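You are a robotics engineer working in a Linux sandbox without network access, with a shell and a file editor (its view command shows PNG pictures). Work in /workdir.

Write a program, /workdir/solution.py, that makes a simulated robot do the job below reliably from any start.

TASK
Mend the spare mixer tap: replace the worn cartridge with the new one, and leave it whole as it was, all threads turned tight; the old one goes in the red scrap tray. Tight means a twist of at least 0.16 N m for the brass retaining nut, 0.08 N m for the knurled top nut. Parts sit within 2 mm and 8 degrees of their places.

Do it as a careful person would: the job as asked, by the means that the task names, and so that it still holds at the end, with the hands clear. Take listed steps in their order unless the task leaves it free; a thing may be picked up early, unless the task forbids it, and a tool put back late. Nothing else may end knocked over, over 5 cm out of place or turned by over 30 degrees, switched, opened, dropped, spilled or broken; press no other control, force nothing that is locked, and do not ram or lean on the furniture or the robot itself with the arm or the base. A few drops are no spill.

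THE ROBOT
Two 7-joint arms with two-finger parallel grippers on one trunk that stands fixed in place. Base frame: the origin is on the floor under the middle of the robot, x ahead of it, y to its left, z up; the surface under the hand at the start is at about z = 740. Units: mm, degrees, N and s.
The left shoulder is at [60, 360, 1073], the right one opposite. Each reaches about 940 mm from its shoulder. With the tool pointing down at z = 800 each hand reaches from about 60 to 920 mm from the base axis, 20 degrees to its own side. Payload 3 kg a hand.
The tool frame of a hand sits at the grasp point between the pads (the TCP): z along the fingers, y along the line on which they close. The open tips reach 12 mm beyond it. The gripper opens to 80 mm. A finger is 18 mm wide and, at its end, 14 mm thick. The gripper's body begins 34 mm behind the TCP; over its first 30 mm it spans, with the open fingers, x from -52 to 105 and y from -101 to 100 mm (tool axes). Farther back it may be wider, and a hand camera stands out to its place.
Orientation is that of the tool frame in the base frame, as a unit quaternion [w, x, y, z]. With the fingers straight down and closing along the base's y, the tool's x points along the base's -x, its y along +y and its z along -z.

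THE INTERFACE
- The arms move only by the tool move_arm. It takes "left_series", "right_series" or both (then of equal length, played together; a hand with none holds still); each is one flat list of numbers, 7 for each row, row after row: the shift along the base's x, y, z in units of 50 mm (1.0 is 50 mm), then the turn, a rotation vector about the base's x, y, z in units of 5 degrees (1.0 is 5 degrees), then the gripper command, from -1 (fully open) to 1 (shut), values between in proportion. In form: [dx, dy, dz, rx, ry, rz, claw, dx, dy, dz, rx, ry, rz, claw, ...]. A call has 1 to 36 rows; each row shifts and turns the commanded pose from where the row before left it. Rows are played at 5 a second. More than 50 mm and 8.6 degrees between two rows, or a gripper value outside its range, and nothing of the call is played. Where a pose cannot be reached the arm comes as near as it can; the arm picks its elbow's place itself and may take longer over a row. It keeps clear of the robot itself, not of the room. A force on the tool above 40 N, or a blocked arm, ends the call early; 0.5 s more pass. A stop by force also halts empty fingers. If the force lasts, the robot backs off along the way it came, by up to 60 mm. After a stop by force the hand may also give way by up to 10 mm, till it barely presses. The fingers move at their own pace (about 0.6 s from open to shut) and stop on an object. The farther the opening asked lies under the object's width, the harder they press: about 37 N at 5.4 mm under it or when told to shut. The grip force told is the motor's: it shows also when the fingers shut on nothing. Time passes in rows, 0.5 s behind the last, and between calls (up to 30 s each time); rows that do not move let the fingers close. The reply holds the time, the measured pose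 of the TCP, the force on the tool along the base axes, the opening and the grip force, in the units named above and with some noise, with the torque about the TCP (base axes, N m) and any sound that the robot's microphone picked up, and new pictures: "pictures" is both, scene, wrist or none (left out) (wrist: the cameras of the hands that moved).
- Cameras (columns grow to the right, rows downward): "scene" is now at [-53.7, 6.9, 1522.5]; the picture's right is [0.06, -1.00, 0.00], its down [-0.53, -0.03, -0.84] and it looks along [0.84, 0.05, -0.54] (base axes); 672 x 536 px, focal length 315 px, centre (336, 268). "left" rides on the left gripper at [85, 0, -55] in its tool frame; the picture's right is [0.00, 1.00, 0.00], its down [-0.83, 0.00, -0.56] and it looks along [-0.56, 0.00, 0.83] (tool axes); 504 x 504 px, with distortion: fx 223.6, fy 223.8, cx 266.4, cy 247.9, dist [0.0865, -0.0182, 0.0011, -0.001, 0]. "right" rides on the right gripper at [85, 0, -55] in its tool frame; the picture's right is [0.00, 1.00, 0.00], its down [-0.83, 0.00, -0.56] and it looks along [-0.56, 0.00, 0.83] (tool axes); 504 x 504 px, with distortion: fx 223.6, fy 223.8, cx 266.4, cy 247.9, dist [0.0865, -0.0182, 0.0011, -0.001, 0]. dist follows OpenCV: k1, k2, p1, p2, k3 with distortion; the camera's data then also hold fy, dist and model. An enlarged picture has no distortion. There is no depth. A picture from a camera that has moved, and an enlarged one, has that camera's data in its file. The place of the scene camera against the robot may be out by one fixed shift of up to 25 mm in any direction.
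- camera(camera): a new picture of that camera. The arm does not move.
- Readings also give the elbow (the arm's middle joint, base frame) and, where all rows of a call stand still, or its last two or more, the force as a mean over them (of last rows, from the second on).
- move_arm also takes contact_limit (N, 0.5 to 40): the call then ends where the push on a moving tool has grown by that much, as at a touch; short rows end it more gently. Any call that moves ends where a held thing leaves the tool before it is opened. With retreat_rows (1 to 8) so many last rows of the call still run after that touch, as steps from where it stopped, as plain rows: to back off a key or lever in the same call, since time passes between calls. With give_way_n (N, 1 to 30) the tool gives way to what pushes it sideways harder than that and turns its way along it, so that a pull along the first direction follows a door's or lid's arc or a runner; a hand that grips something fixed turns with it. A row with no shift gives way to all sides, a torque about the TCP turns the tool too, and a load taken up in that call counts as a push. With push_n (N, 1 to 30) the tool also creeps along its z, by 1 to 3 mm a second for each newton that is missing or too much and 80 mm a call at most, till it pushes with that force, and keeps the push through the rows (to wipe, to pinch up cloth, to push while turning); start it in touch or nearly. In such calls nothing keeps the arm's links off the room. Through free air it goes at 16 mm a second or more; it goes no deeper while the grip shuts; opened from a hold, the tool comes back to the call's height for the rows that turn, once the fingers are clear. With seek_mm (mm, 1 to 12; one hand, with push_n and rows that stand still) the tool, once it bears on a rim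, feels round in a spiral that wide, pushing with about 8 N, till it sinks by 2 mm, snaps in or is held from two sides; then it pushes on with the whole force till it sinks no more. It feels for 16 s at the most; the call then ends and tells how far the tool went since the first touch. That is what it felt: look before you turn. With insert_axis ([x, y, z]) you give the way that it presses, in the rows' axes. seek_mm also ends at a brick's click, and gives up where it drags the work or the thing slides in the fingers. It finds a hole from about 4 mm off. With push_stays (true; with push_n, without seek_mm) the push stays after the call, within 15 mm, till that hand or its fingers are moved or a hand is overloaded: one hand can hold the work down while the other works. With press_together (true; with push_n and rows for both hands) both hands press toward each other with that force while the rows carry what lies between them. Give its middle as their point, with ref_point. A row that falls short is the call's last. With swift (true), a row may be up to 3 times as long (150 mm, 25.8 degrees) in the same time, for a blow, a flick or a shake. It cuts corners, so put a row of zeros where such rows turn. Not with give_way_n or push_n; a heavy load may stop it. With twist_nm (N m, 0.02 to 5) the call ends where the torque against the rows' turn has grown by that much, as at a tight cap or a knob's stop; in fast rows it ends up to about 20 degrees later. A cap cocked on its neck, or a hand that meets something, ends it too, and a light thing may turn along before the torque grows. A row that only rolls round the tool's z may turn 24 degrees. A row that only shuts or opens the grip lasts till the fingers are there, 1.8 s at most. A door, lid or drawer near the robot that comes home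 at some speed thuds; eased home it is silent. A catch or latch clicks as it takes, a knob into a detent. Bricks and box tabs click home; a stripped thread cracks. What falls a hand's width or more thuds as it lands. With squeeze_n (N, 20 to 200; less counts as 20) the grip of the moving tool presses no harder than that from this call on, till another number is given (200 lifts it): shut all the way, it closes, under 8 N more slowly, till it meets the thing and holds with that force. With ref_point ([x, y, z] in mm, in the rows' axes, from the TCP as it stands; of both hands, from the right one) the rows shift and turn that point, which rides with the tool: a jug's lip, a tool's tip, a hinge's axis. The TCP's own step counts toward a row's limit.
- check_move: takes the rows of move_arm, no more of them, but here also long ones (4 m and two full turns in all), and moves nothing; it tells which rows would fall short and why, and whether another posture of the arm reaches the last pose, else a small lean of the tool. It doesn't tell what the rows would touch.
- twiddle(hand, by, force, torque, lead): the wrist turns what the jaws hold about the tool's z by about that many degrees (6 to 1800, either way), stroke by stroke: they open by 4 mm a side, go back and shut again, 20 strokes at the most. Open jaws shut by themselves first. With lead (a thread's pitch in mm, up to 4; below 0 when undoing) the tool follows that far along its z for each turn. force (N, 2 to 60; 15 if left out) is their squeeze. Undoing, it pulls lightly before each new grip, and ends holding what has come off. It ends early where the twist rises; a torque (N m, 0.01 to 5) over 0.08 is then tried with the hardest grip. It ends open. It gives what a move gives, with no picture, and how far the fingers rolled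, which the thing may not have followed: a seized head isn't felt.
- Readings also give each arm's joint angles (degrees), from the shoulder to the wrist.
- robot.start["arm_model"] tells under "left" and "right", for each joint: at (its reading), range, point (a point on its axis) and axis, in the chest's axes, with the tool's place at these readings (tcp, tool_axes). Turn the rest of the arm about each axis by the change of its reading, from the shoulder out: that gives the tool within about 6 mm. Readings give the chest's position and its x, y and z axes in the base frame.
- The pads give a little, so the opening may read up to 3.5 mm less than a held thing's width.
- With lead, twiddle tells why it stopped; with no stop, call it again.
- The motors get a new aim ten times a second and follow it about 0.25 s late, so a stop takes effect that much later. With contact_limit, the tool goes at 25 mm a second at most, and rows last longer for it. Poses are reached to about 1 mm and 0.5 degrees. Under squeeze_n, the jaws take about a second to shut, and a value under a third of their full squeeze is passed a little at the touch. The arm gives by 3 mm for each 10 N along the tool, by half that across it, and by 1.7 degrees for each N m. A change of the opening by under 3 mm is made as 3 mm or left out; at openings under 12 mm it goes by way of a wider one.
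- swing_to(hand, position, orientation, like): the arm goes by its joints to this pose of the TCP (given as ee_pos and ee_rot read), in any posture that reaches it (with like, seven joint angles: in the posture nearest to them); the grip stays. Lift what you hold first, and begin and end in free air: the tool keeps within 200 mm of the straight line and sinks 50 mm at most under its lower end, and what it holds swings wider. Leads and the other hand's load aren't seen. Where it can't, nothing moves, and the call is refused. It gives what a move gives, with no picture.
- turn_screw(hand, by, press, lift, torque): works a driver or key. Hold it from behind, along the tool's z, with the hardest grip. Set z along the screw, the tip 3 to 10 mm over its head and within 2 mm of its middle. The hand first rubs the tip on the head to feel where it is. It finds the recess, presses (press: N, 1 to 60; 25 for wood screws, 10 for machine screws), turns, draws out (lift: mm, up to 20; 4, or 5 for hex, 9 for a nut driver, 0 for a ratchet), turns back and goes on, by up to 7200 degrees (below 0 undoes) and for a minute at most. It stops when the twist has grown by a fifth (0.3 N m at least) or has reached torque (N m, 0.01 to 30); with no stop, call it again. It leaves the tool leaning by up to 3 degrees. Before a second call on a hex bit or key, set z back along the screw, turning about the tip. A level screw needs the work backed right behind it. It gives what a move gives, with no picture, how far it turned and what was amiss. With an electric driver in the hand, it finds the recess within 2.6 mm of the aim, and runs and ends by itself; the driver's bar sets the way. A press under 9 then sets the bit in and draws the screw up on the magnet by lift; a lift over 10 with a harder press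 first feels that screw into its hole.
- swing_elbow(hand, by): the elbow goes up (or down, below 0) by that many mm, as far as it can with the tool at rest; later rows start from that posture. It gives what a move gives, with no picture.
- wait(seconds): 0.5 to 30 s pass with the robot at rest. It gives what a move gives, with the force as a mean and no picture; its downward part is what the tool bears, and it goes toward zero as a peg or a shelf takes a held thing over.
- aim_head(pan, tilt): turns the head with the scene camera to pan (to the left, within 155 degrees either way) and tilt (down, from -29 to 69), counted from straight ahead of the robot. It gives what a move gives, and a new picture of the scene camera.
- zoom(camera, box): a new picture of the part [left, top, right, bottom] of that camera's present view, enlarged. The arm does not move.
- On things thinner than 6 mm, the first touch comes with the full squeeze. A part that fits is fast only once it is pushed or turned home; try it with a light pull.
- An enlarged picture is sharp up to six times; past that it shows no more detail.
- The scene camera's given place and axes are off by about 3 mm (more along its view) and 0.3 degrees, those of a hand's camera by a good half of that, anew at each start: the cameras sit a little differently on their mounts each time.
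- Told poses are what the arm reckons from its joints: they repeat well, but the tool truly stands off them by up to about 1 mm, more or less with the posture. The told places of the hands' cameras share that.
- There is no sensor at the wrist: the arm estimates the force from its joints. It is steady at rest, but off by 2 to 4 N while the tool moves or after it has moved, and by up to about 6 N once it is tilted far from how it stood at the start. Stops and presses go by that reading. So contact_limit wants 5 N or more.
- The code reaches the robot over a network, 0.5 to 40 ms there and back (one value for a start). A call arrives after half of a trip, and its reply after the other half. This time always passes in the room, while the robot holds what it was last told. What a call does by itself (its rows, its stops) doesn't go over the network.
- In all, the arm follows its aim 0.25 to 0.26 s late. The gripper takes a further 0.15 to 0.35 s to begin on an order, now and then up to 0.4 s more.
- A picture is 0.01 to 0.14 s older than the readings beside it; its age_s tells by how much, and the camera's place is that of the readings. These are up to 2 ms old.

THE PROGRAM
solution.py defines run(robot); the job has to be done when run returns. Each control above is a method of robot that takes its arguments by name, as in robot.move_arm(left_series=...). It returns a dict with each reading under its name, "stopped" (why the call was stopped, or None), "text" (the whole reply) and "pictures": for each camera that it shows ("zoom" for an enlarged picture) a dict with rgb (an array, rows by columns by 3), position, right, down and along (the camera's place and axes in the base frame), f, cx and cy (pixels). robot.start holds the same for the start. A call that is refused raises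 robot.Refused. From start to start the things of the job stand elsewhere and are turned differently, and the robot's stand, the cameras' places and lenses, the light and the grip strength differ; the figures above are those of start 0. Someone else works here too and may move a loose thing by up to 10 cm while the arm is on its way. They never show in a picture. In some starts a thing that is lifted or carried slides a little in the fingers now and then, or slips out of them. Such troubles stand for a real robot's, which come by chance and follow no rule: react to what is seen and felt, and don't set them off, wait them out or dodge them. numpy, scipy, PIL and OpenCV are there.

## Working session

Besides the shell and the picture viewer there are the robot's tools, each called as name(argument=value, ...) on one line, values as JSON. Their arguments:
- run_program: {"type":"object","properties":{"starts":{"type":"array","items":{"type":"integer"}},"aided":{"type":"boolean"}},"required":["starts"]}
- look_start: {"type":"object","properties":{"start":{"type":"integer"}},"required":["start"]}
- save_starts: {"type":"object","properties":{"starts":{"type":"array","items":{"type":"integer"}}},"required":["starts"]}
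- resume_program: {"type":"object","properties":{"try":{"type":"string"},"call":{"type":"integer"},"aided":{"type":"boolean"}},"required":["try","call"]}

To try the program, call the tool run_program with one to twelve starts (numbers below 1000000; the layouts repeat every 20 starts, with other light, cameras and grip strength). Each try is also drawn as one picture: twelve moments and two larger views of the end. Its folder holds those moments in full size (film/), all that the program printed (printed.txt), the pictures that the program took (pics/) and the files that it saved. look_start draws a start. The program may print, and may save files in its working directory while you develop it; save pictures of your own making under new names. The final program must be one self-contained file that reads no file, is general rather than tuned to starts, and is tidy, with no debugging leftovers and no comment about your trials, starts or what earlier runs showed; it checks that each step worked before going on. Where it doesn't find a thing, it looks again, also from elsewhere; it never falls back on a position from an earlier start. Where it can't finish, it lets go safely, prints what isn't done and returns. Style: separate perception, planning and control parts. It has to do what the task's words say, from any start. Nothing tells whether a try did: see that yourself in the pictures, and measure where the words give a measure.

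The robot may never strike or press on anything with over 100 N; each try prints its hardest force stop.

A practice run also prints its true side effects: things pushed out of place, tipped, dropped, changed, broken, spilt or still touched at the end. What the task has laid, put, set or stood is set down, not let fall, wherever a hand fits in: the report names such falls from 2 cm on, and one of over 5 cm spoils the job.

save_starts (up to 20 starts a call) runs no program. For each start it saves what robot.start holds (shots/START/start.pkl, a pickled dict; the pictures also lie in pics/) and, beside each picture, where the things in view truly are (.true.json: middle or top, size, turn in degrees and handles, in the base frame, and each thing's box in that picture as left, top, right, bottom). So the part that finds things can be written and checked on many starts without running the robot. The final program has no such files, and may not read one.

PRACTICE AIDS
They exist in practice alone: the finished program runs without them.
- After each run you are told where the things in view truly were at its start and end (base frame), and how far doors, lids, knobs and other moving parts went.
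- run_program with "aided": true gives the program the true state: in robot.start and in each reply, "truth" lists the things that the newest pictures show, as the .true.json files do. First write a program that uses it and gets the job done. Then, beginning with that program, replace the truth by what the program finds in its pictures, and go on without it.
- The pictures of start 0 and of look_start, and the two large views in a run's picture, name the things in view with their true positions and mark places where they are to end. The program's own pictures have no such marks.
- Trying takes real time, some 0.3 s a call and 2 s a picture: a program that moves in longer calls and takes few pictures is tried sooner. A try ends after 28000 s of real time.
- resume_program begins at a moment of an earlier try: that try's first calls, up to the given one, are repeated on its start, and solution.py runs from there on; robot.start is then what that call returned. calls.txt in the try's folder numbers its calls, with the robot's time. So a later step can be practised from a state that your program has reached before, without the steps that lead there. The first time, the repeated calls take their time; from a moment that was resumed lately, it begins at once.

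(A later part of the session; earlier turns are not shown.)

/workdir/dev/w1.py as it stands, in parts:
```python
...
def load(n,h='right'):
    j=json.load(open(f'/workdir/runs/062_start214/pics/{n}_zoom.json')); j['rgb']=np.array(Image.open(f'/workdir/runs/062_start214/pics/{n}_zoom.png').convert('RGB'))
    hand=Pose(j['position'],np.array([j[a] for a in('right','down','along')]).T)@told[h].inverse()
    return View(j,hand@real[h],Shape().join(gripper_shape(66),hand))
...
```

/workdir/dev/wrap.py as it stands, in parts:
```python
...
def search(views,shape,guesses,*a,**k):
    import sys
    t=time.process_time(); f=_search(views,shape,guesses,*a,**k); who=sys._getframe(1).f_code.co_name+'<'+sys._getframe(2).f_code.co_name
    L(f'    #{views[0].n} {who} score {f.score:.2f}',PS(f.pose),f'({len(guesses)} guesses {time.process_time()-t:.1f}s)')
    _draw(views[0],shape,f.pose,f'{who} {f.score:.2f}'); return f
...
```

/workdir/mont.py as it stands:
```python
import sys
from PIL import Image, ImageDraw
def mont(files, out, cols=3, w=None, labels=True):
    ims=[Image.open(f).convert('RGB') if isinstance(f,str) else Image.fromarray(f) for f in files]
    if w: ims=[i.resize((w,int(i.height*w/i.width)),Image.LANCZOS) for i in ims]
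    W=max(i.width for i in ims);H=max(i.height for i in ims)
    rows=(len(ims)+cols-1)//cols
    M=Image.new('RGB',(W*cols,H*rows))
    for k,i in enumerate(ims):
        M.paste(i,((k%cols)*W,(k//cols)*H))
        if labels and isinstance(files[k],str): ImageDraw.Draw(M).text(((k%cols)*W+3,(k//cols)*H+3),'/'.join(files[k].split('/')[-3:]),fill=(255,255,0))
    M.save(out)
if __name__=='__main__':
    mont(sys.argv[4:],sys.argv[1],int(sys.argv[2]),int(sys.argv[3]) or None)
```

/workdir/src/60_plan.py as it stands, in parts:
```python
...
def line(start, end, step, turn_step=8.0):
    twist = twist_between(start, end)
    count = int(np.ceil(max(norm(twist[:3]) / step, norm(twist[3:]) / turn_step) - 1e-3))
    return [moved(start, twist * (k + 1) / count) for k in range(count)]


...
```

run_program(starts=[324,325,326,327,328,329,330,331,332,333,334,335], aided=false)

```text
start 324: the program ran to its end; ended at 620 s after 380 calls; force stops 0; side effects: none; picture: runs/065_start324/film.png
truly, at the start (base frame, mm): spare mixer tap middle [812.0, 121.0, 805.0], turned -95.0 degrees; new cartridge middle [844.0, 381.0, 787.0], turned -92.0 degrees; tap lever middle [791.0, 123.0, 899.0], turned -95.0 degrees; dome cover middle [823.0, 120.0, 878.0], turned -95.0 degrees; knurled top nut middle [823.0, 120.0, 909.0], turned -95.0 degrees; red scrap tray top [811.0, -179.0, 745.0], turned -113.0 degrees; scrap tray middle [811.0, -179.0, 754.0], turned -113.0 degrees
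truly, at the end (base frame, mm): spare mixer tap middle [812.0, 121.0, 805.0], turned -95.0 degrees; new cartridge middle [823.0, 120.0, 868.0], turned -92.0 degrees; tap lever middle [791.0, 122.0, 899.0], turned -94.0 degrees; dome cover middle [823.0, 120.0, 878.0], turned -95.0 degrees; knurled top nut middle [823.0, 120.0, 909.0], turned -96.0 degrees; worn cartridge middle [836.0, -150.0, 786.0], turned -125.0 degrees; red scrap tray top [811.0, -179.0, 745.0], turned -113.0 degrees
Setback: the brass nut is not where it was
The tap is mended, and the worn cartridge is in the scrap tray.

start 325: the program ran to its end; ended at 609 s after 367 calls; force stops 0; side effects: none; picture: runs/065_start325/film.png
truly, at the start (base frame, mm): spare mixer tap middle [804.0, 114.0, 801.0], turned -92.0 degrees; new cartridge middle [819.0, 380.0, 783.0], turned -89.0 degrees; tap lever middle [783.0, 115.0, 894.0], turned -92.0 degrees; dome cover middle [815.0, 114.0, 874.0], turned -92.0 degrees; knurled top nut middle [815.0, 114.0, 905.0], turned -92.0 degrees; red scrap tray top [829.0, -186.0, 741.0], turned -83.0 degrees
truly, at the end (base frame, mm): spare mixer tap middle [804.0, 114.0, 801.0], turned -92.0 degrees; new cartridge middle [815.0, 114.0, 864.0], turned -88.0 degrees; tap lever middle [783.0, 114.0, 894.0], turned -91.0 degrees; dome cover middle [815.0, 114.0, 874.0], turned -91.0 degrees; knurled top nut middle [815.0, 114.0, 905.0], turned -83.0 degrees; worn cartridge middle [811.0, -226.0, 782.0], turned -92.0 degrees; red scrap tray top [829.0, -186.0, 741.0], turned -83.0 degrees
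The tap is mended, and the worn cartridge is in the scrap tray.

start 326: the program ran to its end; ended at 585 s after 351 calls; force stops 0; side effects: none; picture: runs/065_start326/film.png
truly, at the start (base frame, mm): spare mixer tap middle [741.0, 75.0, 806.0], turned -90.0 degrees; new cartridge middle [754.0, 346.0, 788.0], turned -84.0 degrees; tap lever middle [720.0, 75.0, 899.0], turned -90.0 degrees; dome cover middle [753.0, 75.0, 879.0], turned -90.0 degrees; knurled top nut middle [753.0, 75.0, 909.0], turned -90.0 degrees; red scrap tray top [778.0, -212.0, 746.0], turned -95.0 degrees; scrap tray middle [778.0, -212.0, 754.0], turned -95.0 degrees; spares tray middle [754.0, 346.0, 751.0], turned -84.0 degrees
truly, at the end (base frame, mm): spare mixer tap middle [742.0, 75.0, 806.0], turned -90.0 degrees; new cartridge middle [753.0, 76.0, 869.0], turned -88.0 degrees; tap lever middle [720.0, 75.0, 899.0], turned -90.0 degrees; dome cover middle [753.0, 75.0, 879.0], turned -91.0 degrees; knurled top nut middle [753.0, 75.0, 909.0], turned -83.0 degrees; worn cartridge middle [778.0, -190.0, 786.0], turned -135.0 degrees; red scrap tray top [778.0, -212.0, 746.0], turned -95.0 degrees
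The tap is mended, and the worn cartridge is in the scrap tray.

start 327: the program ran to its end; ended at 569 s after 350 calls; force stops 0; side effects: none; picture: runs/065_start327/film.png
truly, at the start (base frame, mm): spare mixer tap middle [673.0, 99.0, 794.0], turned -91.0 degrees; new cartridge middle [692.0, 387.0, 776.0], turned -87.0 degrees; tap lever middle [652.0, 100.0, 887.0], turned -91.0 degrees; dome cover middle [684.0, 99.0, 867.0], turned -91.0 degrees; knurled top nut middle [684.0, 99.0, 898.0], turned -91.0 degrees; red scrap tray top [699.0, -193.0, 734.0], turned -95.0 degrees; scrap tray middle [699.0, -193.0, 743.0], turned -95.0 degrees; spares tray middle [692.0, 387.0, 739.0], turned -87.0 degrees
truly, at the end (base frame, mm): spare mixer tap middle [673.0, 99.0, 794.0], turned -92.0 degrees; new cartridge middle [684.0, 99.0, 857.0], turned -89.0 degrees; tap lever middle [651.0, 98.0, 887.0], turned -89.0 degrees; dome cover middle [684.0, 99.0, 867.0], turned -79.0 degrees; knurled top nut middle [684.0, 99.0, 898.0], turned -82.0 degrees; worn cartridge middle [676.0, -151.0, 775.0], turned -129.0 degrees; red scrap tray top [699.0, -193.0, 734.0], turned -95.0 degrees; spares tray middle [692.0, 387.0, 739.0], turned -87.0 degrees
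The tap is mended, and the worn cartridge is in the scrap tray.

start 328: the program ran to its end; ended at 575 s after 347 calls; force stops 0; side effects: none; picture: runs/065_start328/film.png
truly, at the start (base frame, mm): spare mixer tap middle [687.0, 71.0, 798.0], turned -92.0 degrees; new cartridge middle [711.0, 341.0, 780.0], turned -88.0 degrees; tap lever middle [666.0, 72.0, 891.0], turned -92.0 degrees; dome cover middle [698.0, 70.0, 871.0], turned -92.0 degrees; knurled top nut middle [698.0, 70.0, 902.0], turned -92.0 degrees; red scrap tray top [703.0, -237.0, 738.0], turned -105.0 degrees; scrap tray middle [703.0, -237.0, 746.0], turned -105.0 degrees; spares tray middle [711.0, 341.0, 743.0], turned -88.0 degrees
truly, at the end (base frame, mm): spare mixer tap middle [686.0, 72.0, 798.0], turned -92.0 degrees; new cartridge middle [698.0, 71.0, 861.0], turned -89.0 degrees; tap lever middle [665.0, 72.0, 891.0], turned -92.0 degrees; dome cover middle [698.0, 71.0, 871.0], turned -103.0 degrees; knurled top nut middle [698.0, 71.0, 902.0], turned -77.0 degrees; worn cartridge middle [712.0, -195.0, 778.0], turned -92.0 degrees; red scrap tray top [703.0, -237.0, 738.0], turned -105.0 degrees
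The tap is mended, and the worn cartridge is in the scrap tray.

start 329: the program ran to its end; ended at 586 s after 358 calls; force stops 0; side effects: none; picture: runs/065_start329/film.png
truly, at the start (base frame, mm): spare mixer tap middle [691.0, 305.0, 808.0], turned -85.0 degrees; new cartridge middle [682.0, 577.0, 790.0], turned -76.0 degrees; tap lever middle [670.0, 303.0, 901.0], turned -85.0 degrees; dome cover middle [703.0, 306.0, 881.0], turned -85.0 degrees; knurled top nut middle [703.0, 306.0, 912.0], turned -85.0 degrees; red scrap tray top [749.0, 7.0, 748.0], turned -92.0 degrees; spares tray middle [682.0, 577.0, 753.0], turned -76.0 degrees; scrap tray middle [749.0, 7.0, 757.0], turned -92.0 degrees
truly, at the end (base frame, mm): spare mixer tap middle [691.0, 305.0, 808.0], turned -85.0 degrees; new cartridge middle [702.0, 306.0, 871.0], turned -83.0 degrees; tap lever middle [670.0, 302.0, 901.0], turned -84.0 degrees; dome cover middle [703.0, 306.0, 881.0], turned -85.0 degrees; knurled top nut middle [703.0, 306.0, 912.0], turned -89.0 degrees; worn cartridge middle [727.0, 46.0, 789.0], turned -85.0 degrees; red scrap tray top [749.0, 7.0, 748.0], turned -92.0 degrees
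The tap is mended, and the worn cartridge is in the scrap tray.

start 330: the program ran to its end; ended at 665 s after 390 calls; force stops 0; side effects: none; picture: runs/065_start330/film.png
truly, at the start (base frame, mm): spare mixer tap middle [799.0, 100.0, 813.0], turned -92.0 degrees; new cartridge middle [830.0, 364.0, 795.0], turned -89.0 degrees; tap lever middle [778.0, 101.0, 906.0], turned -92.0 degrees; dome cover middle [811.0, 99.0, 886.0], turned -92.0 degrees; knurled top nut middle [811.0, 99.0, 917.0], turned -92.0 degrees; red scrap tray top [830.0, -199.0, 753.0], turned -84.0 degrees; scrap tray middle [830.0, -199.0, 761.0], turned -84.0 degrees
truly, at the end (base frame, mm): spare mixer tap middle [800.0, 100.0, 813.0], turned -92.0 degrees; new cartridge middle [811.0, 100.0, 876.0], turned -89.0 degrees; tap lever middle [778.0, 101.0, 906.0], turned -92.0 degrees; dome cover middle [811.0, 99.0, 886.0], turned -93.0 degrees; knurled top nut middle [811.0, 99.0, 917.0], turned -91.0 degrees; worn cartridge middle [810.0, -237.0, 794.0], turned -92.0 degrees; red scrap tray top [830.0, -199.0, 753.0], turned -84.0 degrees
Setback: the lever slipped out of the fingers
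The tap is mended, and the worn cartridge is in the scrap tray.

start 331: the program ran to its end; ended at 584 s after 349 calls; force stops 0; side effects: none; picture: runs/065_start331/film.png
truly, at the start (base frame, mm): spare mixer tap middle [743.0, 168.0, 799.0], turned -91.0 degrees; new cartridge middle [760.0, 427.0, 781.0], turned -94.0 degrees; tap lever middle [722.0, 169.0, 892.0], turned -91.0 degrees; dome cover middle [755.0, 168.0, 872.0], turned -91.0 degrees; knurled top nut middle [755.0, 168.0, 903.0], turned -91.0 degrees; red scrap tray top [739.0, -130.0, 739.0], turned -90.0 degrees; scrap tray middle [739.0, -130.0, 748.0], turned -90.0 degrees
truly, at the end (base frame, mm): spare mixer tap middle [744.0, 168.0, 799.0], turned -91.0 degrees; new cartridge middle [755.0, 168.0, 862.0], turned -89.0 degrees; tap lever middle [722.0, 168.0, 893.0], turned -91.0 degrees; dome cover middle [755.0, 168.0, 872.0], turned -92.0 degrees; knurled top nut middle [755.0, 168.0, 903.0], turned -93.0 degrees; worn cartridge middle [709.0, -93.0, 780.0], turned -91.0 degrees; red scrap tray top [739.0, -130.0, 739.0], turned -90.0 degrees
The tap is mended, and the worn cartridge is in the scrap tray.

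start 332: the program ran to its end; ended at 4715 s after 1198 calls; force stops 0; side effects: bt lever on the floor; picture: runs/065_start332/film.png
truly, at the start (base frame, mm): spare mixer tap middle [682.0, 153.0, 801.0], turned -91.0 degrees; new cartridge middle [692.0, 430.0, 783.0], turned -87.0 degrees; tap lever middle [661.0, 153.0, 894.0], turned -91.0 degrees; dome cover middle [694.0, 153.0, 874.0], turned -91.0 degrees; knurled top nut middle [694.0, 153.0, 904.0], turned -91.0 degrees; red scrap tray top [715.0, -147.0, 741.0], turned -91.0 degrees; scrap tray middle [715.0, -147.0, 749.0], turned -91.0 degrees
truly, at the end (base frame, mm): spare mixer tap middle [682.0, 153.0, 801.0], turned -90.0 degrees; new cartridge middle [694.0, 154.0, 864.0], turned -87.0 degrees; tap lever middle [243.0, 198.0, 8.0], turned -162.0 degrees; brass retaining nut middle [694.0, 153.0, 868.0], turned -92.0 degrees; dome cover middle [694.0, 153.0, 874.0], turned -91.0 degrees; knurled top nut middle [492.0, 273.0, 743.0], turned -89.0 degrees; worn cartridge middle [692.0, -109.0, 782.0], turned -86.0 degrees; red scrap tray top [715.0, -147.0, 741.0], turned -91.0 degrees; spares tray middle [692.0, 430.0, 746.0], turned -87.0 degrees
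Setback: the lever slipped out of the fingers
Setback: the lever slipped out of the fingers
Setback: the lever is nowhere to be seen
Setback: the lever is nowhere to be seen
Setback: the lever is nowhere to be seen
Setback: the lever is nowhere to be seen
Setback: the lever is nowhere to be seen
Setback: the lever is nowhere to be seen
Setback: the lever is nowhere to be seen
Setback: the lever is nowhere to be seen
Setback: the lever is nowhere to be seen
Setback: the lever is nowhere to be seen
Setback: the lever is nowhere to be seen
Setback: the lever is nowhere to be seen
Not done: install the lever, install the top nut, recheck the lever.

start 333: the program ran to its end; ended at 579 s after 347 calls; force stops 0; side effects: none; picture: runs/065_start333/film.png
truly, at the start (base frame, mm): spare mixer tap middle [771.0, 137.0, 802.0], turned -89.0 degrees; new cartridge middle [785.0, 394.0, 784.0], turned -91.0 degrees; tap lever middle [750.0, 136.0, 895.0], turned -89.0 degrees; dome cover middle [782.0, 137.0, 875.0], turned -89.0 degrees; knurled top nut middle [782.0, 137.0, 906.0], turned -89.0 degrees; red scrap tray top [811.0, -157.0, 742.0], turned -87.0 degrees
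truly, at the end (base frame, mm): spare mixer tap middle [771.0, 137.0, 802.0], turned -89.0 degrees; new cartridge middle [782.0, 137.0, 865.0], turned -86.0 degrees; tap lever middle [749.0, 136.0, 895.0], turned -88.0 degrees; dome cover middle [782.0, 137.0, 875.0], turned -89.0 degrees; knurled top nut middle [782.0, 137.0, 906.0], turned -89.0 degrees; worn cartridge middle [809.0, -138.0, 782.0], turned -126.0 degrees; red scrap tray top [811.0, -157.0, 742.0], turned -87.0 degrees
The tap is mended, and the worn cartridge is in the scrap tray.

start 334: the program ran to its end; ended at 579 s after 354 calls; force stops 0; side effects: none; picture: runs/065_start334/film.png
truly, at the start (base frame, mm): spare mixer tap middle [720.0, -12.0, 811.0], turned -96.0 degrees; new cartridge middle [765.0, 277.0, 793.0], turned -106.0 degrees; tap lever middle [699.0, -9.0, 904.0], turned -96.0 degrees; dome cover middle [731.0, -13.0, 884.0], turned -96.0 degrees; knurled top nut middle [731.0, -13.0, 914.0], turned -96.0 degrees; red scrap tray top [700.0, -305.0, 751.0], turned -86.0 degrees; spares tray middle [765.0, 277.0, 756.0], turned -106.0 degrees
truly, at the end (base frame, mm): spare mixer tap middle [720.0, -11.0, 811.0], turned -96.0 degrees; new cartridge middle [731.0, -12.0, 874.0], turned -93.0 degrees; tap lever middle [699.0, -10.0, 904.0], turned -95.0 degrees; dome cover middle [731.0, -13.0, 884.0], turned -96.0 degrees; knurled top nut middle [731.0, -13.0, 914.0], turned -99.0 degrees; worn cartridge middle [694.0, -290.0, 791.0], turned -138.0 degrees; red scrap tray top [700.0, -305.0, 751.0], turned -86.0 degrees
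The tap is mended, and the worn cartridge is in the scrap tray.

start 335: the program ran to its end; ended at 579 s after 351 calls; force stops 0; side effects: none; picture: runs/065_start335/film.png
truly, at the start (base frame, mm): spare mixer tap middle [784.0, 58.0, 802.0], turned -92.0 degrees; new cartridge middle [804.0, 321.0, 784.0], turned -91.0 degrees; tap lever middle [763.0, 59.0, 895.0], turned -92.0 degrees; dome cover middle [795.0, 58.0, 875.0], turned -92.0 degrees; knurled top nut middle [795.0, 58.0, 905.0], turned -92.0 degrees; red scrap tray top [769.0, -252.0, 742.0], turned -76.0 degrees; scrap tray middle [769.0, -252.0, 750.0], turned -76.0 degrees
truly, at the end (base frame, mm): spare mixer tap middle [784.0, 58.0, 802.0], turned -91.0 degrees; new cartridge middle [796.0, 58.0, 865.0], turned -88.0 degrees; tap lever middle [763.0, 58.0, 895.0], turned -91.0 degrees; dome cover middle [795.0, 58.0, 875.0], turned -91.0 degrees; knurled top nut middle [795.0, 58.0, 905.0], turned -93.0 degrees; worn cartridge middle [765.0, -243.0, 782.0], turned -128.0 degrees; red scrap tray top [769.0, -252.0, 742.0], turned -76.0 degrees
The tap is mended, and the worn cartridge is in the scrap tray.
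```

```bash
cd /workdir && n=$(grep -n '^! ' runs/065_start332/log.txt | head -1 | cut -d: -f1); m=$(grep -n '^! ' runs/065_start332/log.txt | sed -n 2p | cut -d: -f1); sed -n "$((n-16)),$((m+4))p" runs/065_start332/log.txt | grep -v ' wait ' | sed -E "s/[{}']//g; s/ +/ /g" | cut -c1-250; ls runs/065_start332/film
```

```text
 #266 fit_part<<genexpr> score 0.82 [693.39 154.15 862.4 ] yaw -0.0 tilt 0.0 (1 guesses 0.0s)
 = seat dome cover [ 0.23 -0.02 127.98] yaw 0.4 tilt 0.0 tap [693.16 154.18 734.43] yaw -0.4 tilt 0.0
> install lever
> pick_up lever 
 = grip left [492.77 34.85 749.05] yaw -0.3 tilt 0.0 spin, lean [0. 0.] open 61.5
 268 move l n8 t 421.7 [493.6 34.2 781.1] yaw -0.2 tilt 0.2 q7 33.6 F [0.2, -1.4, 0.3] Tz -0.14 w 67.0 g 0.0 
 #270 fit_part<measure_loose score 0.90 [492.72 34.52 735.09] yaw -0.0 tilt 0.0 (1 guesses 0.1s)
 #270 turned_to_handle<fit_part score 0.91 [492.66 34.52 735.13] yaw -0.0 tilt 0.1 (1 guesses 0.0s)
 = grip left [492.67 34.52 748.93] yaw -0.0 tilt 0.0 spin, lean [0. 0.] open 61.5
 272 move l n2 t 424.8 [492.9 34.4 768.6] yaw 0.3 tilt 0.2 q7 33.9 F [0.4, -0.7, 2.2] Tz -0.08 w 61.9 g 0.1 
 274 move l n6 contact_limit: 10 t 427.6 [492.8 34.3 748.9] yaw 0.3 tilt 0.2 q7 33.7 F [1.2, 0.7, 0.6] Tz 0.02 w 61.9 g 0.1 
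 275 move l n1 squeeze_n: 200 t 429.3 [492.8 34.1 749. ] yaw -0.1 tilt 0.3 q7 33.5 F [1.1, 0.3, 0.7] Tz 0.08 w 41.4 g 36.7 
 276 move l n13 contact_limit: 15 t 432.4 [492.8 34.4 771.6] yaw -0.1 tilt 0.2 q7 33.7 F [1.2, 0.2, -2.5] Tz -0.23 w 41.4 g 37.5 
 277 move l n14 t 434.6 [564.7 77. 932.2] yaw -0.2 tilt 0.0 q7 27.3 F [-0.6, -0.7, 0.6] Tz -0.1 w 0.0 g 28.1 [stopped in row 9 (left hand): the held thing left the tool; the commanded pose is now the measured one]
! find_tap the lever slipped out of the fingers
> free_hands 
 278 move l n1 t 435.6 [564.3 76.9 932.2] yaw -0.2 tilt 0.0 q7 27.4 F [-0.3, -0.2, 0.0] Tz -0.19 w 16.0 g 0.0 
 279 move r n1 t 436.5 [ 420.1 -419.9 1090. ] yaw 0.0 tilt 0.2 q7 -2.8 F [-1.8, -0.4, 0.7] Tz 0.13 w 80.0 g 0.0 
> hunt lever
 280 move l n8 t 439.5 [ 571.3 353.2 1115.2] yaw 0.1 tilt 10.1 q7 1.2 F [1.7, -1.3, -2.1] Tz -0.11 w 65.5 g 0.2 
 283 move l n3 t 441.7 [ 432.1 323.4 1114.9] yaw 0.3 tilt 25.0 q7 8.0 F [0.9, -0.3, 0.0] Tz -0.09 w 65.5 g 0.1 
 286 move l n4 t 444.3 [ 419.4 420.7 1090.7] yaw 0.1 tilt 0.0 q7 2.3 F [1.3, -0.5, -1.5] Tz -0.04 w 65.5 g 0.1 
 287 move r n10 t 448.0 [ 572.6 -47.6 1115.7] yaw 0.0 tilt 9.9 q7 30.2 F [-0.6, -0.8, 0.8] Tz -0.04 w 65.9 g 0.0 
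 290 move r n3 t 451.1 [ 432.4 -15.7 1115.2] yaw 0.1 tilt 25.2 q7 34.9 F [-1.4, -1.5, -0.4] Tz -0.04 w 65.9 g 0.0 
 293 move r n9 t 454.6 [ 419.3 -419.4 1089.7] yaw -0.2 tilt 0.3 q7 -2.8 F [-0.8, 0.1, -0.3] Tz 0.11 w 65.9 g 0.1 
 294 move l n9 t 457.7 [665.4 95.6 950. ] yaw -0.3 tilt 0.3 q7 19.8 F [1.0, 0.3, -0.1] Tz -0.09 w 65.5 g 0.0 
 297 move l n3 t 460.7 [625.6 -25.4 947.5] yaw -0.8 tilt 0.4 q7 31.7 F [0.9, 1.8, 2.2] Tz -0.06 w 65.5 g 0.0 
 #296 attempt<<genexpr> score 0.46 [648.08 28.92 739.33] yaw -156.0 tilt 2.8 (120 guesses 3.5s)
 #296 attempt<<genexpr> score 0.62 [648.58 28.24 750.93] yaw 23.2 tilt 2.6 (120 guesses 2.9s)
 = examined [645.62 34.6 749.43] 0.62 [648.6 28.25 750.92] yaw 23.1 tilt 2.7 177
> install lever
> pick_up lever 
 300 move l n11 t 470.9 [ 420.4 419.2 1089.1] yaw -0.3 tilt 0.2 q7 3.5 F [0.7, -0.3, 1.4] Tz -0.25 w 65.5 g 0.1 
 = grip right [648.65 28.35 748.42] yaw 58.1 tilt 2.7 spin, lean [ -35. -180.] open 61.5
 302 move r n14 t 474.3 [648.4 27.4 783. ] yaw 57.9 tilt 2.6 q7 -22.1 F [0.2, 0.0, -0.3] Tz 0.21 w 65.9 g 0.0 
 #304 fit_part<measure_loose score 0.62 [649.1 27.87 751.47] yaw 24.3 tilt 2.7 (1 guesses 0.1s)
 #304 turned_to_handle<fit_part score 0.77 [648.76 28.17 751.33] yaw 23.0 tilt 4.2 (1 guesses 0.1s)
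 = grip right [648.92 28.23 748.84] yaw 57.9 tilt 4.2 spin, lean [ -35. -180.] open 61.5
 306 move r n2 t 478.4 [647.1 27.5 770.8] yaw 57.9 tilt 4.2 q7 -20.1 F [-1.4, -0.1, 1.1] Tz 0.07 w 61.9 g 0.1 
 308 move r n6 contact_limit: 10 t 481.5 [648.9 27.9 751. ] yaw 57.9 tilt 4.2 q7 -20.1 F [-1.2, -0.2, 0.6] Tz 0.04 w 61.9 g 0.0 [stopped in row 6 (right hand): the force on the tool changed by as much as was asked; the commanded pose now l]
 309 move r n1 squeeze_n: 200 t 483.6 [648.8 27.9 751. ] yaw 57.9 tilt 4.2 q7 -20.1 F [-1.4, -0.3, 0.4] Tz 0.05 w 41.2 g 37.2 
 310 move r n13 contact_limit: 15 t 486.7 [649.3 28.1 772.7] yaw 57.9 tilt 4.2 q7 -20.2 F [-1.3, -0.6, -1.2] Tz 0.0 w 41.2 g 36.2 
> hand_over right
 311 move r n27 t 492.6 [ 439.7 -13.4 1025.5] yaw -89.7 tilt 89.8 q7 48.3 F [-0.2, 0.9, -1.5] Tz -0.16 w 41.2 g 36.4 
 #313 held_pose<check_load score 0.68 [ 440.15 -13.35 1024.59] yaw -88.2 tilt 88.6 (1 guesses 0.1s)
 #313 turned_to_handle<held_pose score 0.70 [ 440.17 -13.62 1024.83] yaw -87.8 tilt 88.2 (1 guesses 0.0s)
 #314 held_pose<check_load score 0.43 [ 439.99 -12.79 1023.88] yaw -88.4 tilt 89.1 (660 guesses 1.0s)
 = held lever [-0.62 -0.14 -0.23] [ -54.41 -169.73 0.84]
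 315 move r n1 t 496.1 [ 440.7 -13.6 1025.3] yaw -89.8 tilt 88.3 q7 49.7 F [-0.5, 1.1, -2.4] Tz -0.23 w 41.2 g 37.3 
 316 move l n15 t 499.8 [ 439.5 44.3 1022.5] yaw 45.0 tilt 89.8 q7 -64.4 F [0.5, 3.1, 0.9] Tz -0.16 w 65.5 g 0.1 
 #319 fit_part<hand_over score 0.69 [ 440.35 -14.49 1024.3 ] yaw -90.4 tilt 90.0 (1 guesses 0.1s)
 #319 turned_to_handle<fit_part score 0.74 [ 440.45 -14.56 1024.34] yaw -90.3 tilt 89.9 (1 guesses 0.0s)
 320 move l n2 t 504.0 [ 440.6 20.7 1024.9] yaw 179.9 tilt 89.8 q7 -66.5 F [0.5, 3.7, 0.9] Tz -0.05 w 61.5 g 0.0 
 322 move l n6 contact_limit: 10 t 507.6 [ 440.3 -1.2 1024.7] yaw -153.5 tilt 89.8 q7 -68.6 F [-0.4, 4.1, 0.7] Tz 0.01 w 61.5 g 0.0 
 323 move l n1 squeeze_n: 200 t 509.4 [ 440.3 -1.3 1024.3] yaw -153.5 tilt 89.8 q7 -68.7 F [-0.8, 4.0, 0.8] Tz 0.02 w 41.2 g 36.8 
 324 move r n6 t 511.1 [ 440.5 -13.6 1025.6] yaw -89.8 tilt 88.3 q7 49.7 F [-1.9, 1.3, -0.4] Tz -0.44 w 44.1 g 0.0 
 325 move r n6 t 513.3 [ 441.8 -133.4 1029.2] yaw -90.1 tilt 88.2 q7 50.9 F [-1.4, 1.7, 0.2] Tz -0.3 w 60.3 g 0.1 
 326 move r n17 t 517.2 [ 419.4 -420.8 1090.4] yaw 0.1 tilt 0.3 q7 -10.4 F [-0.8, 0.3, -0.6] Tz 0.04 w 60.3 g 0.1 
 327 move l n28 t 519.3 [ 436.2 98.5 1039.8] yaw -62.5 tilt 50.7 q7 -49.6 F [-0.5, 1.1, 1.2] Tz 0.0 w 12.6 g 0.0 [heard: thud, stopped in row 8 (left hand): the held thing left the tool; the commanded pose is now the measured one]
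 328 move l n1 t 520.0 [ 436.2 98.6 1039.8] yaw -62.5 tilt 50.7 q7 -49.6 F [-1.1, 1.0, 1.8] Tz 0.03 w 0.0 g 28.0 [heard: thud, thud, thud]
! find_tap the lever slipped out of the fingers
> free_hands 
 329 move l n1 t 521.2 [ 436.2 98.6 1039.8] yaw -62.5 tilt 50.7 q7 -49.6 F [-1.1, 1.0, 1.8] Tz 0.03 w 16.0 g 0.0 
 330 move r n1 t 522.3 [ 419.6 -420.3 1090.2] yaw -0.0 tilt 0.3 q7 -10.3 F [-1.1, 0.0, 0.2] Tz 0.09 w 76.2 g 0.1 
> hunt lever
00_0s.png
01_78s.png
02_171s.png
03_341s.png
04_692s.png
05_1038s.png
06_1347s.png
07_1969s.png
08_2743s.png
09_3424s.png
10_4031s.png
11_4715s.png
```

```bash
cd /workdir && cat > dev/falls.py <<'EOF'
import glob,re,numpy as np
num=r'-?\d+\.?\d*'
for f in sorted(glob.glob('/workdir/runs/0[3-9]*/log.txt')):
    L=open(f).read().split('\n')
    for i,l in enumerate(L):
        m=re.match(r'! (\w+).*the (.*) slipped out',l)
        if not m: continue
        inj=any(x.startswith('DROP') for x in L[max(0,i-4):i])
        mv=[x for x in L[max(0,i-4):i] if ' move ' in x or ' wait ' in x]
        if not mv: continue
        p=np.array(re.findall(num,re.search(r't [\d.]+ \[(.*?)\]',mv[-1]).group(1)),float)
        best=None
        for x in L[i+1:]:
            if x.startswith(('> pick_up','> take_off','! ','> install','> remove','> scrap')): break
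            e=re.match(r'   = examined \[.*?\] ([\d.]+) \[(.*?)\].* (\d+)$',x)
            if e and (not best or float(e.group(1))>best[0]): best=(float(e.group(1)),np.array(re.findall(num,e.group(2)),float),e.group(3))
        print(f.split('/')[-2],'inj' if inj else 'NAT',m.group(1),m.group(2),p.round(),'' if not best else f'score {best[0]} d {(best[1]-p).round()} tilt {best[2]}')
EOF
python3 dev/falls.py | grep -v '^061' | awk '{$1=$1};1' | cut -c1-130
```

```text
031_start0 NAT set_down lever [616. 11. 916.] score 0.69 d [ 64. 46. -162.] tilt 176
031_start0 NAT hand_over lever [508. 8. 930.] score 0.62 d [ -50. -195. -190.] tilt 0
031_start2 NAT take_off lever [809. 135. 952.] score 0.65 d [-186. -131. -203.] tilt 0
031_start2 NAT find_tap lever [643. 42. 945.] score 0.68 d [ -15. -23. -181.] tilt 176
032_start26 NAT set_down worn cartridge [ 553. -148. 838.] score 0.54 d [ -6. 9. -81.] tilt 90
032_start40 NAT find_tap new cartridge [839. 376. 904.] score 0.72 d [ -0. -0. -168.] tilt 0
032_start9 NAT set_down lever [514. 169. 862.] score 0.65 d [ 56. 23. -128.] tilt 0
036_start41 inj set_down top nut [562. 256. 935.] score 0.74 d [ 51. -64. -183.] tilt 180
036_start41 inj set_down top nut [558. 42. 861.] score 0.82 d [ 7. 30. -108.] tilt 180
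036_start41 inj set_down lever [574. 250. 935.] score 0.69 d [ 21. 7. -195.] tilt 0
036_start41 inj set_down worn cartridge [454. 55. 879.] score 0.65 d [ 4. -2. -121.] tilt 91
036_start43 inj set_down dome cover [548. 418. 906.] score 0.81 d [-151. -8. -146.] tilt 180
036_start43 inj set_down brass nut [594. 363. 941.] score 0.87 d [ 11. -12. -198.] tilt 0
036_start43 inj find_tap brass nut [605. 352. 942.] score 0.86 d [ 1. 1. -199.] tilt 0
036_start43 NAT check_load dome cover [ 440. -10. 1032.] score 0.79 d [ -43. 406. -271.] tilt 180
036_start43 inj hand_over dome cover [408. 7. 981.] score 0.76 d [-232. -78. -238.] tilt 69
036_start44 inj set_down dome cover [664. 341. 934.] score 0.72 d [ 8. 14. -175.] tilt 180
036_start44 inj set_down worn cartridge [601. -83. 866.] score 0.44 d [ 62. 440. -113.] tilt 165
036_start45 inj set_down top nut [619. 240. 852.] score 0.83 d [ 0. 0. -110.] tilt 0
036_start45 inj set_down lever [803. 106. 945.] score 0.71 d [-105. -78. -203.] tilt 0
036_start45 inj find_tap brass nut [583. 30. 927.] score 0.88 d [ 2. 1. -184.] tilt 0
036_start45 inj find_tap brass nut [584. 31. 898.] score 0.87 d [ 1. 0. -154.] tilt 0
036_start46 inj set_down worn cartridge [744. 64. 943.] score 0.45 d [ 143. -1. -155.] tilt 138
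036_start47 inj set_down dome cover [629. 165. 937.] score 0.69 d [ 8. -10. -177.] tilt 0
036_start48 inj set_down lever [493. -40. 832.] score 0.58 d [-29. 42. -84.] tilt 0
036_start48 inj set_down dome cover [510. 303. 844.] score 0.62 d [ 2. 10. -96.] tilt 0
036_start48 inj set_down brass nut [ 489. -101. 808.] score 0.88 d [ 4. 9. -59.] tilt 0
036_start48 inj find_tap new cartridge [412. 173. 899.] score 0.7 d [ 0. -1. -150.] tilt 0
036_start49 inj set_down top nut [494. 410. 914.] score 0.7 d [ -31. -192. -166.] tilt 180
036_start49 inj set_down dome cover [517. 140. 872.] score 0.81 d [ -28. -90. -120.] tilt 180
036_start49 inj find_tray worn cartridge [701. 172. 938.] score 0.43 d [ 4. -66. -190.] tilt 164
036_start60 inj set_down top nut [692. 209. 946.] score 0.8 d [ 11. -2. -184.] tilt 180
036_start60 inj set_down lever [641. 24. 941.] score 0.63 d [ 17. 64. -177.] tilt 171
036_start60 inj find_tray worn cartridge [ 576. -153. 880.] score 0.67 d [ 1. 0. -132.] tilt 0
036_start60 inj find_tap new cartridge [830. 277. 945.] score 0.62 d [ 1. 14. -179.] tilt 90
036_start62 inj set_down lever [746. 99. 940.] score 0.65 d [ 1. -75. -200.] tilt 0
036_start62 inj set_down dome cover [672. 300. 934.] score 0.63 d [ -3. -4. -195.] tilt 0
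036_start62 inj set_down brass nut [753. 140. 941.] score 0.84 d [ 51. 85. -188.] tilt 46
036_start62 inj set_down worn cartridge [622. -60. 934.] score 0.61 d [ 15. 9. -176.] tilt 89
049_start20 NAT take_off lever [823. 119. 945.] score 0.67 d [-163. 55. -203.] tilt 0
050_start0 NAT find_tap brass nut [626. 147. 854.] score 0.86 d [ -0. -12. -114.] tilt 0
051_start89 NAT set_down lever [513. 167. 767.] score 0.64 d [ 3. 2. -27.] tilt 0
052_start100 NAT take_off lever [823. 119. 943.] score 0.66 d [ -88. 186. -201.] tilt 0
052_start100 inj set_down dome cover [619. 11. 890.] score 0.85 d [ -1. -5. -133.] tilt 180
052_start100 inj set_down brass nut [782. 161. 940.] score 0.8 d [ -72. 112. -201.] tilt 0
052_start100 inj find_tap new cartridge [824. 222. 939.] score 0.68 d [ -1. 14. -181.] tilt 90
052_start100 NAT set_down new cartridge [549. 379. 799.] score 0.0 d [-146. 8. -49.] tilt 137
052_start101 inj find_tray worn cartridge [728. 135. 941.] score 0.45 d [ 57. -37. -165.] tilt 88
052_start101 inj find_tray worn cartridge [752. 6. 888.] score 0.36 d [-22. 172. -16.] tilt 164
052_start102 NAT set_down lever [607. 22. 781.] score 0.65 d [ 1. -9. -42.] tilt 0
052_start102 inj find_tray worn cartridge [ 776. -116. 886.] score 0.67 d [ 43. -63. -128.] tilt 79
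052_start102 inj find_tap brass nut [612. 157. 866.] score 0.83 d [ -1. -0. -127.] tilt 0
052_start102 inj find_tap dome cover [619. 365. 918.] score 0.84 d [ 3. 163. -160.] tilt 180
052_start103 inj find_tray worn cartridge [720. 44. 942.] score 0.38 d [ 22. 147. -70.] tilt 163
052_start104 inj set_down dome cover [748. 225. 930.] score 0.83 d [ -1. 22. -180.] tilt 180
052_start104 inj find_tray worn cartridge [731. -46. 936.] score 0.53 d [ 81. 18. -190.] tilt 88
052_start105 inj find_tray worn cartridge [ 607. -105. 821.] score 0.59 d [ 1. -3. -92.] tilt 0
052_start105 inj find_tap new cartridge [816. 159. 931.] score 0.65 d [ 2. 36. -183.] tilt 91
052_start105 inj set_down new cartridge [638. 0. 859.] score 0.75 d [ 68. 2. -112.] tilt 89
052_start106 inj find_tap top nut [703. 105. 947.] score 0.68 d [ -22. 13. -178.] tilt 0
052_start106 inj find_tap top nut [703. 110. 947.] score 0.66 d [ -22. 15. -179.] tilt 0
052_start106 inj set_down top nut [563. 191. 859.] score 0.57 d [ 3. -4. -102.] tilt 91
052_start107 inj set_down lever [518. 6. 936.] score 0.61 d [ 10. -38. -180.] tilt 174
052_start107 inj set_down dome cover [591. 207. 939.] score 0.38 d [ 19. -31. -182.] tilt 0
052_start107 inj set_down brass nut [619. 176. 942.] score 0.64 d [ 10. 56. -184.] tilt 180
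052_start108 inj set_down top nut [564. 158. 932.] score 0.76 d [ 29. -147. -197.] tilt 0
052_start108 inj set_down dome cover [635. 150. 935.] score 0.85 d [ 14. 97. -181.] tilt 180
052_start108 inj set_down brass nut [508. 304. 864.] score 0.85 d [ -2. 2. -128.] tilt 0
052_start109 inj set_down top nut [494. 408. 928.] score 0.63 d [ 19. 23. -168.] tilt 90
052_start109 inj set_down dome cover [559. 316. 942.] score 0.79 d [ 31. -2. -175.] tilt 180
052_start109 inj hand_over dome cover [466. 358. 960.] score 0.7 d [ -35. 8. -194.] tilt 180
060_start30 NAT find_tap lever [605. -12. 875.] score 0.67 d [ -10. -9. -135.] tilt 0
060_start30 NAT find_tap lever [595. -23. 928.] score 0.65 d [ 34. 15. -173.] tilt 176
060_start30 NAT hand_over lever [469. -12. 992.] score 0.58 d [ 161. 102. -237.] tilt 176
060_start35 NAT find_tray worn cartridge [ 673. -127. 946.] score 0.52 d [ 80. 43. -186.] tilt 89
060_start40 NAT set_down lever [617. 10. 882.] score 0.47 d [ 26. -57. -150.] tilt 0
060_start94 NAT set_down lever [ 519. -110. 858.] score 0.53 d [ 33. -23. -109.] tilt 177
064_start316 NAT take_off brass nut [746. 156. 929.]
064_start319 NAT find_tap lever [640. 77. 932.] score 0.72 d [ 11. -70. -196.] tilt 0
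065_start330 NAT set_down lever [605. -11. 869.] score 0.58 d [ 36. -18. -120.] tilt 0
065_start332 NAT find_tap lever [565. 77. 932.] score 0.62 d [ 84. -49. -181.] tilt 177
065_start332 NAT find_tap lever [ 436. 99. 1040.] score 0.15 d [ 249. 61. -261.] tilt 177
```

```bash
cd /workdir && python3 mont.py tmp/m.png 3 500 runs/065_start332/film/04_692s.png runs/065_start324/film/11*.png runs/065_start329/film/11*.png
```

```text
(no output)
```

View /workdir/tmp/m.png

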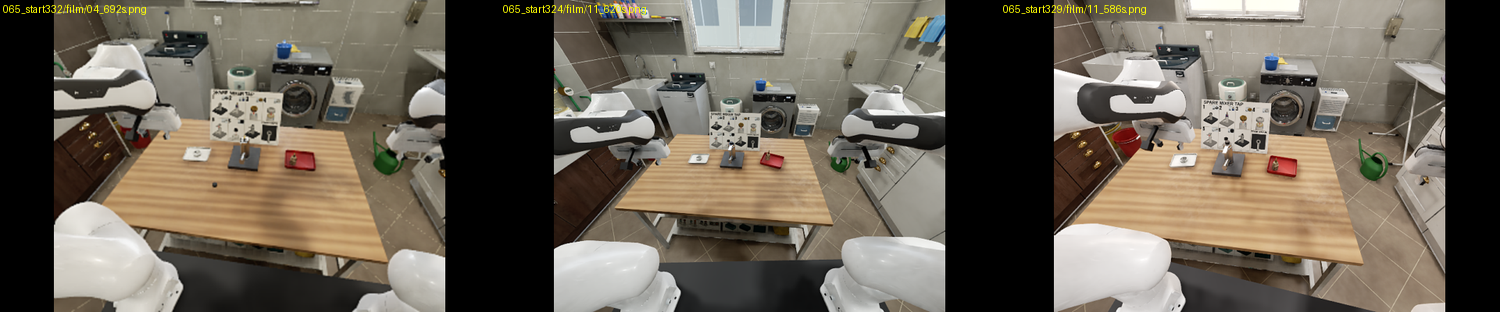

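```bash
cd /workdir && ls runs/065_start332/pics | head -30 | tr '\n' ' '; ls shots | tr '\n' ' '; cat shots/0/pics/000_scene.true.json | head -c 900; python3 mont.py tmp/m.png 3 500 runs/065_start332/pics/019_zoom.png runs/065_start324/pics/019_zoom.png runs/065_start329/pics/019_zoom.png 2>&1 | tail -1; ls runs/065_start324/pics | grep png | head -16 | tr '\n' ' '
```

```text
000_left.json 000_left.png 000_right.json 000_right.png 000_scene.json 000_scene.png 003_zoom.json 003_zoom.png 004_zoom.json 004_zoom.png 005_zoom.json 005_zoom.png 009_zoom.json 009_zoom.png 010_zoom.json 010_zoom.png 011_zoom.json 011_zoom.png 012_zoom.json 012_zoom.png 013_zoom.json 013_zoom.png 018_zoom.json 018_zoom.png 022_zoom.json 022_zoom.png 027_zoom.json 027_zoom.png 030_zoom.json 030_zoom.png 0 1 10 1014 11 12 13 14 15 16 17 18 19 2 3 30 34 35 4 5 500014 54 6 7 74 8 9 999994 {"time_s": 0.0, "things": [{"name": "spare mixer tap", "centre": [813.0, 119.0, 803.0], "size": [160.0, 192.0, 128.0], "yaw": -93.0, "tilt": 0, "foot_top_z": [739.0, 867.0], "box": [288, 294, 340, 338]}, {"name": "new cartridge", "centre": [839.0, 378.0, 785.0], "size": [35.0, 35.0, 82.0], "yaw": -93.0, "tilt": 0, "foot_top_z": [744.0, 826.0], "box": [241, 296, 251, 315]}, {"name": "tap lever", "centre": [792.0, 120.0, 897.0], "size": [42.0, 106.0, 23.0], "yaw": -93.0, "tilt": 2, "foot_top_z": [884.0, 910.0], "box": [306, 282, 320, 301]}, {"name": "dome cover", "centre": [824.0, 118.0, 877.0], "size": [49.0, 49.0, 18.0], "yaw": -93.0, "tilt": 0, "foot_top_z": [868.0, 886.0], "box": [307, 288, 321, 297]}, {"name": "knurled top nut", "centre": [824.0, 118.0, 907.0], "size": [23.0, 23.0, 14.0], "yaw": -93.0, "tilt": 0, "foot_top_z": [900.0, 914.0], "box": [310, 280, 317, 287]}, {"name": "reFileNotFoundError: [Errno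 2] No such file or directory: 'runs/065_start332/pics/019_zoom.png'
000_left.png 000_right.png 000_scene.png 003_zoom.png 004_zoom.png 005_zoom.png 008_zoom.png 009_zoom.png 010_zoom.png 011_zoom.png 013_zoom.png 018_zoom.png 021_zoom.png 026_zoom.png 030_zoom.png 033_zoom.png 
```

```bash
cd /workdir && cat > dev/edge.py <<'EOF'
import json,numpy as np,cv2
out=[]
for s in (0,1,7,9,12,14,15,16,17,19):
    j=json.load(open(f'shots/{s}/pics/000_scene.json')); T={t['name']:t for t in json.load(open(f'shots/{s}/pics/000_scene.true.json'))['things']}
    im=cv2.imread(f'shots/{s}/pics/000_scene.png')
    if 'spare mixer tap' not in T: continue
    tap=T['spare mixer tap']; z=tap['foot_top_z'][0]
    xs=np.arange(1150,100,-4.); ys=np.arange(950,-650,-4.)
    P=np.stack(np.meshgrid(xs,ys,indexing='ij')+[np.full((len(xs),len(ys)),z)],-1)-j['position'] if False else np.dstack([*np.meshgrid(xs,ys,indexing='ij'),np.full((len(xs),len(ys)),z)])-j['position']
    d=P@j['along']; u=j['f']*(P@j['right'])/d+j['cx']; v=j['f']*(P@j['down'])/d+j['cy']
    w=cv2.remap(im,u.astype('f'),v.astype('f'),1)
    px=lambda x,y:(int((950-y)/4),int((1150-x)/4))
    for x in range(200,1100,100): cv2.line(w,px(x,950),px(x,900),(0,255,255)); cv2.putText(w,str(x),px(x,890),0,.3,(0,255,255))
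    cv2.circle(w,px(440,0),3,(0,0,255),-1); cv2.circle(w,px(tap['centre'][0]+11,tap['centre'][1]),3,(255,0,0),-1)
    cv2.putText(w,f"{s}: {tap['centre'][:2]}",(120,12),0,.4,(0,255,0)); out.append(w)
while len(out)%4: out.append(out[0]*0)
cv2.imwrite('tmp/m.png',np.vstack([np.hstack(out[i:i+4]) for i in range(0,len(out),4)]))
EOF
python3 dev/edge.py
```

```text
(no output)
```

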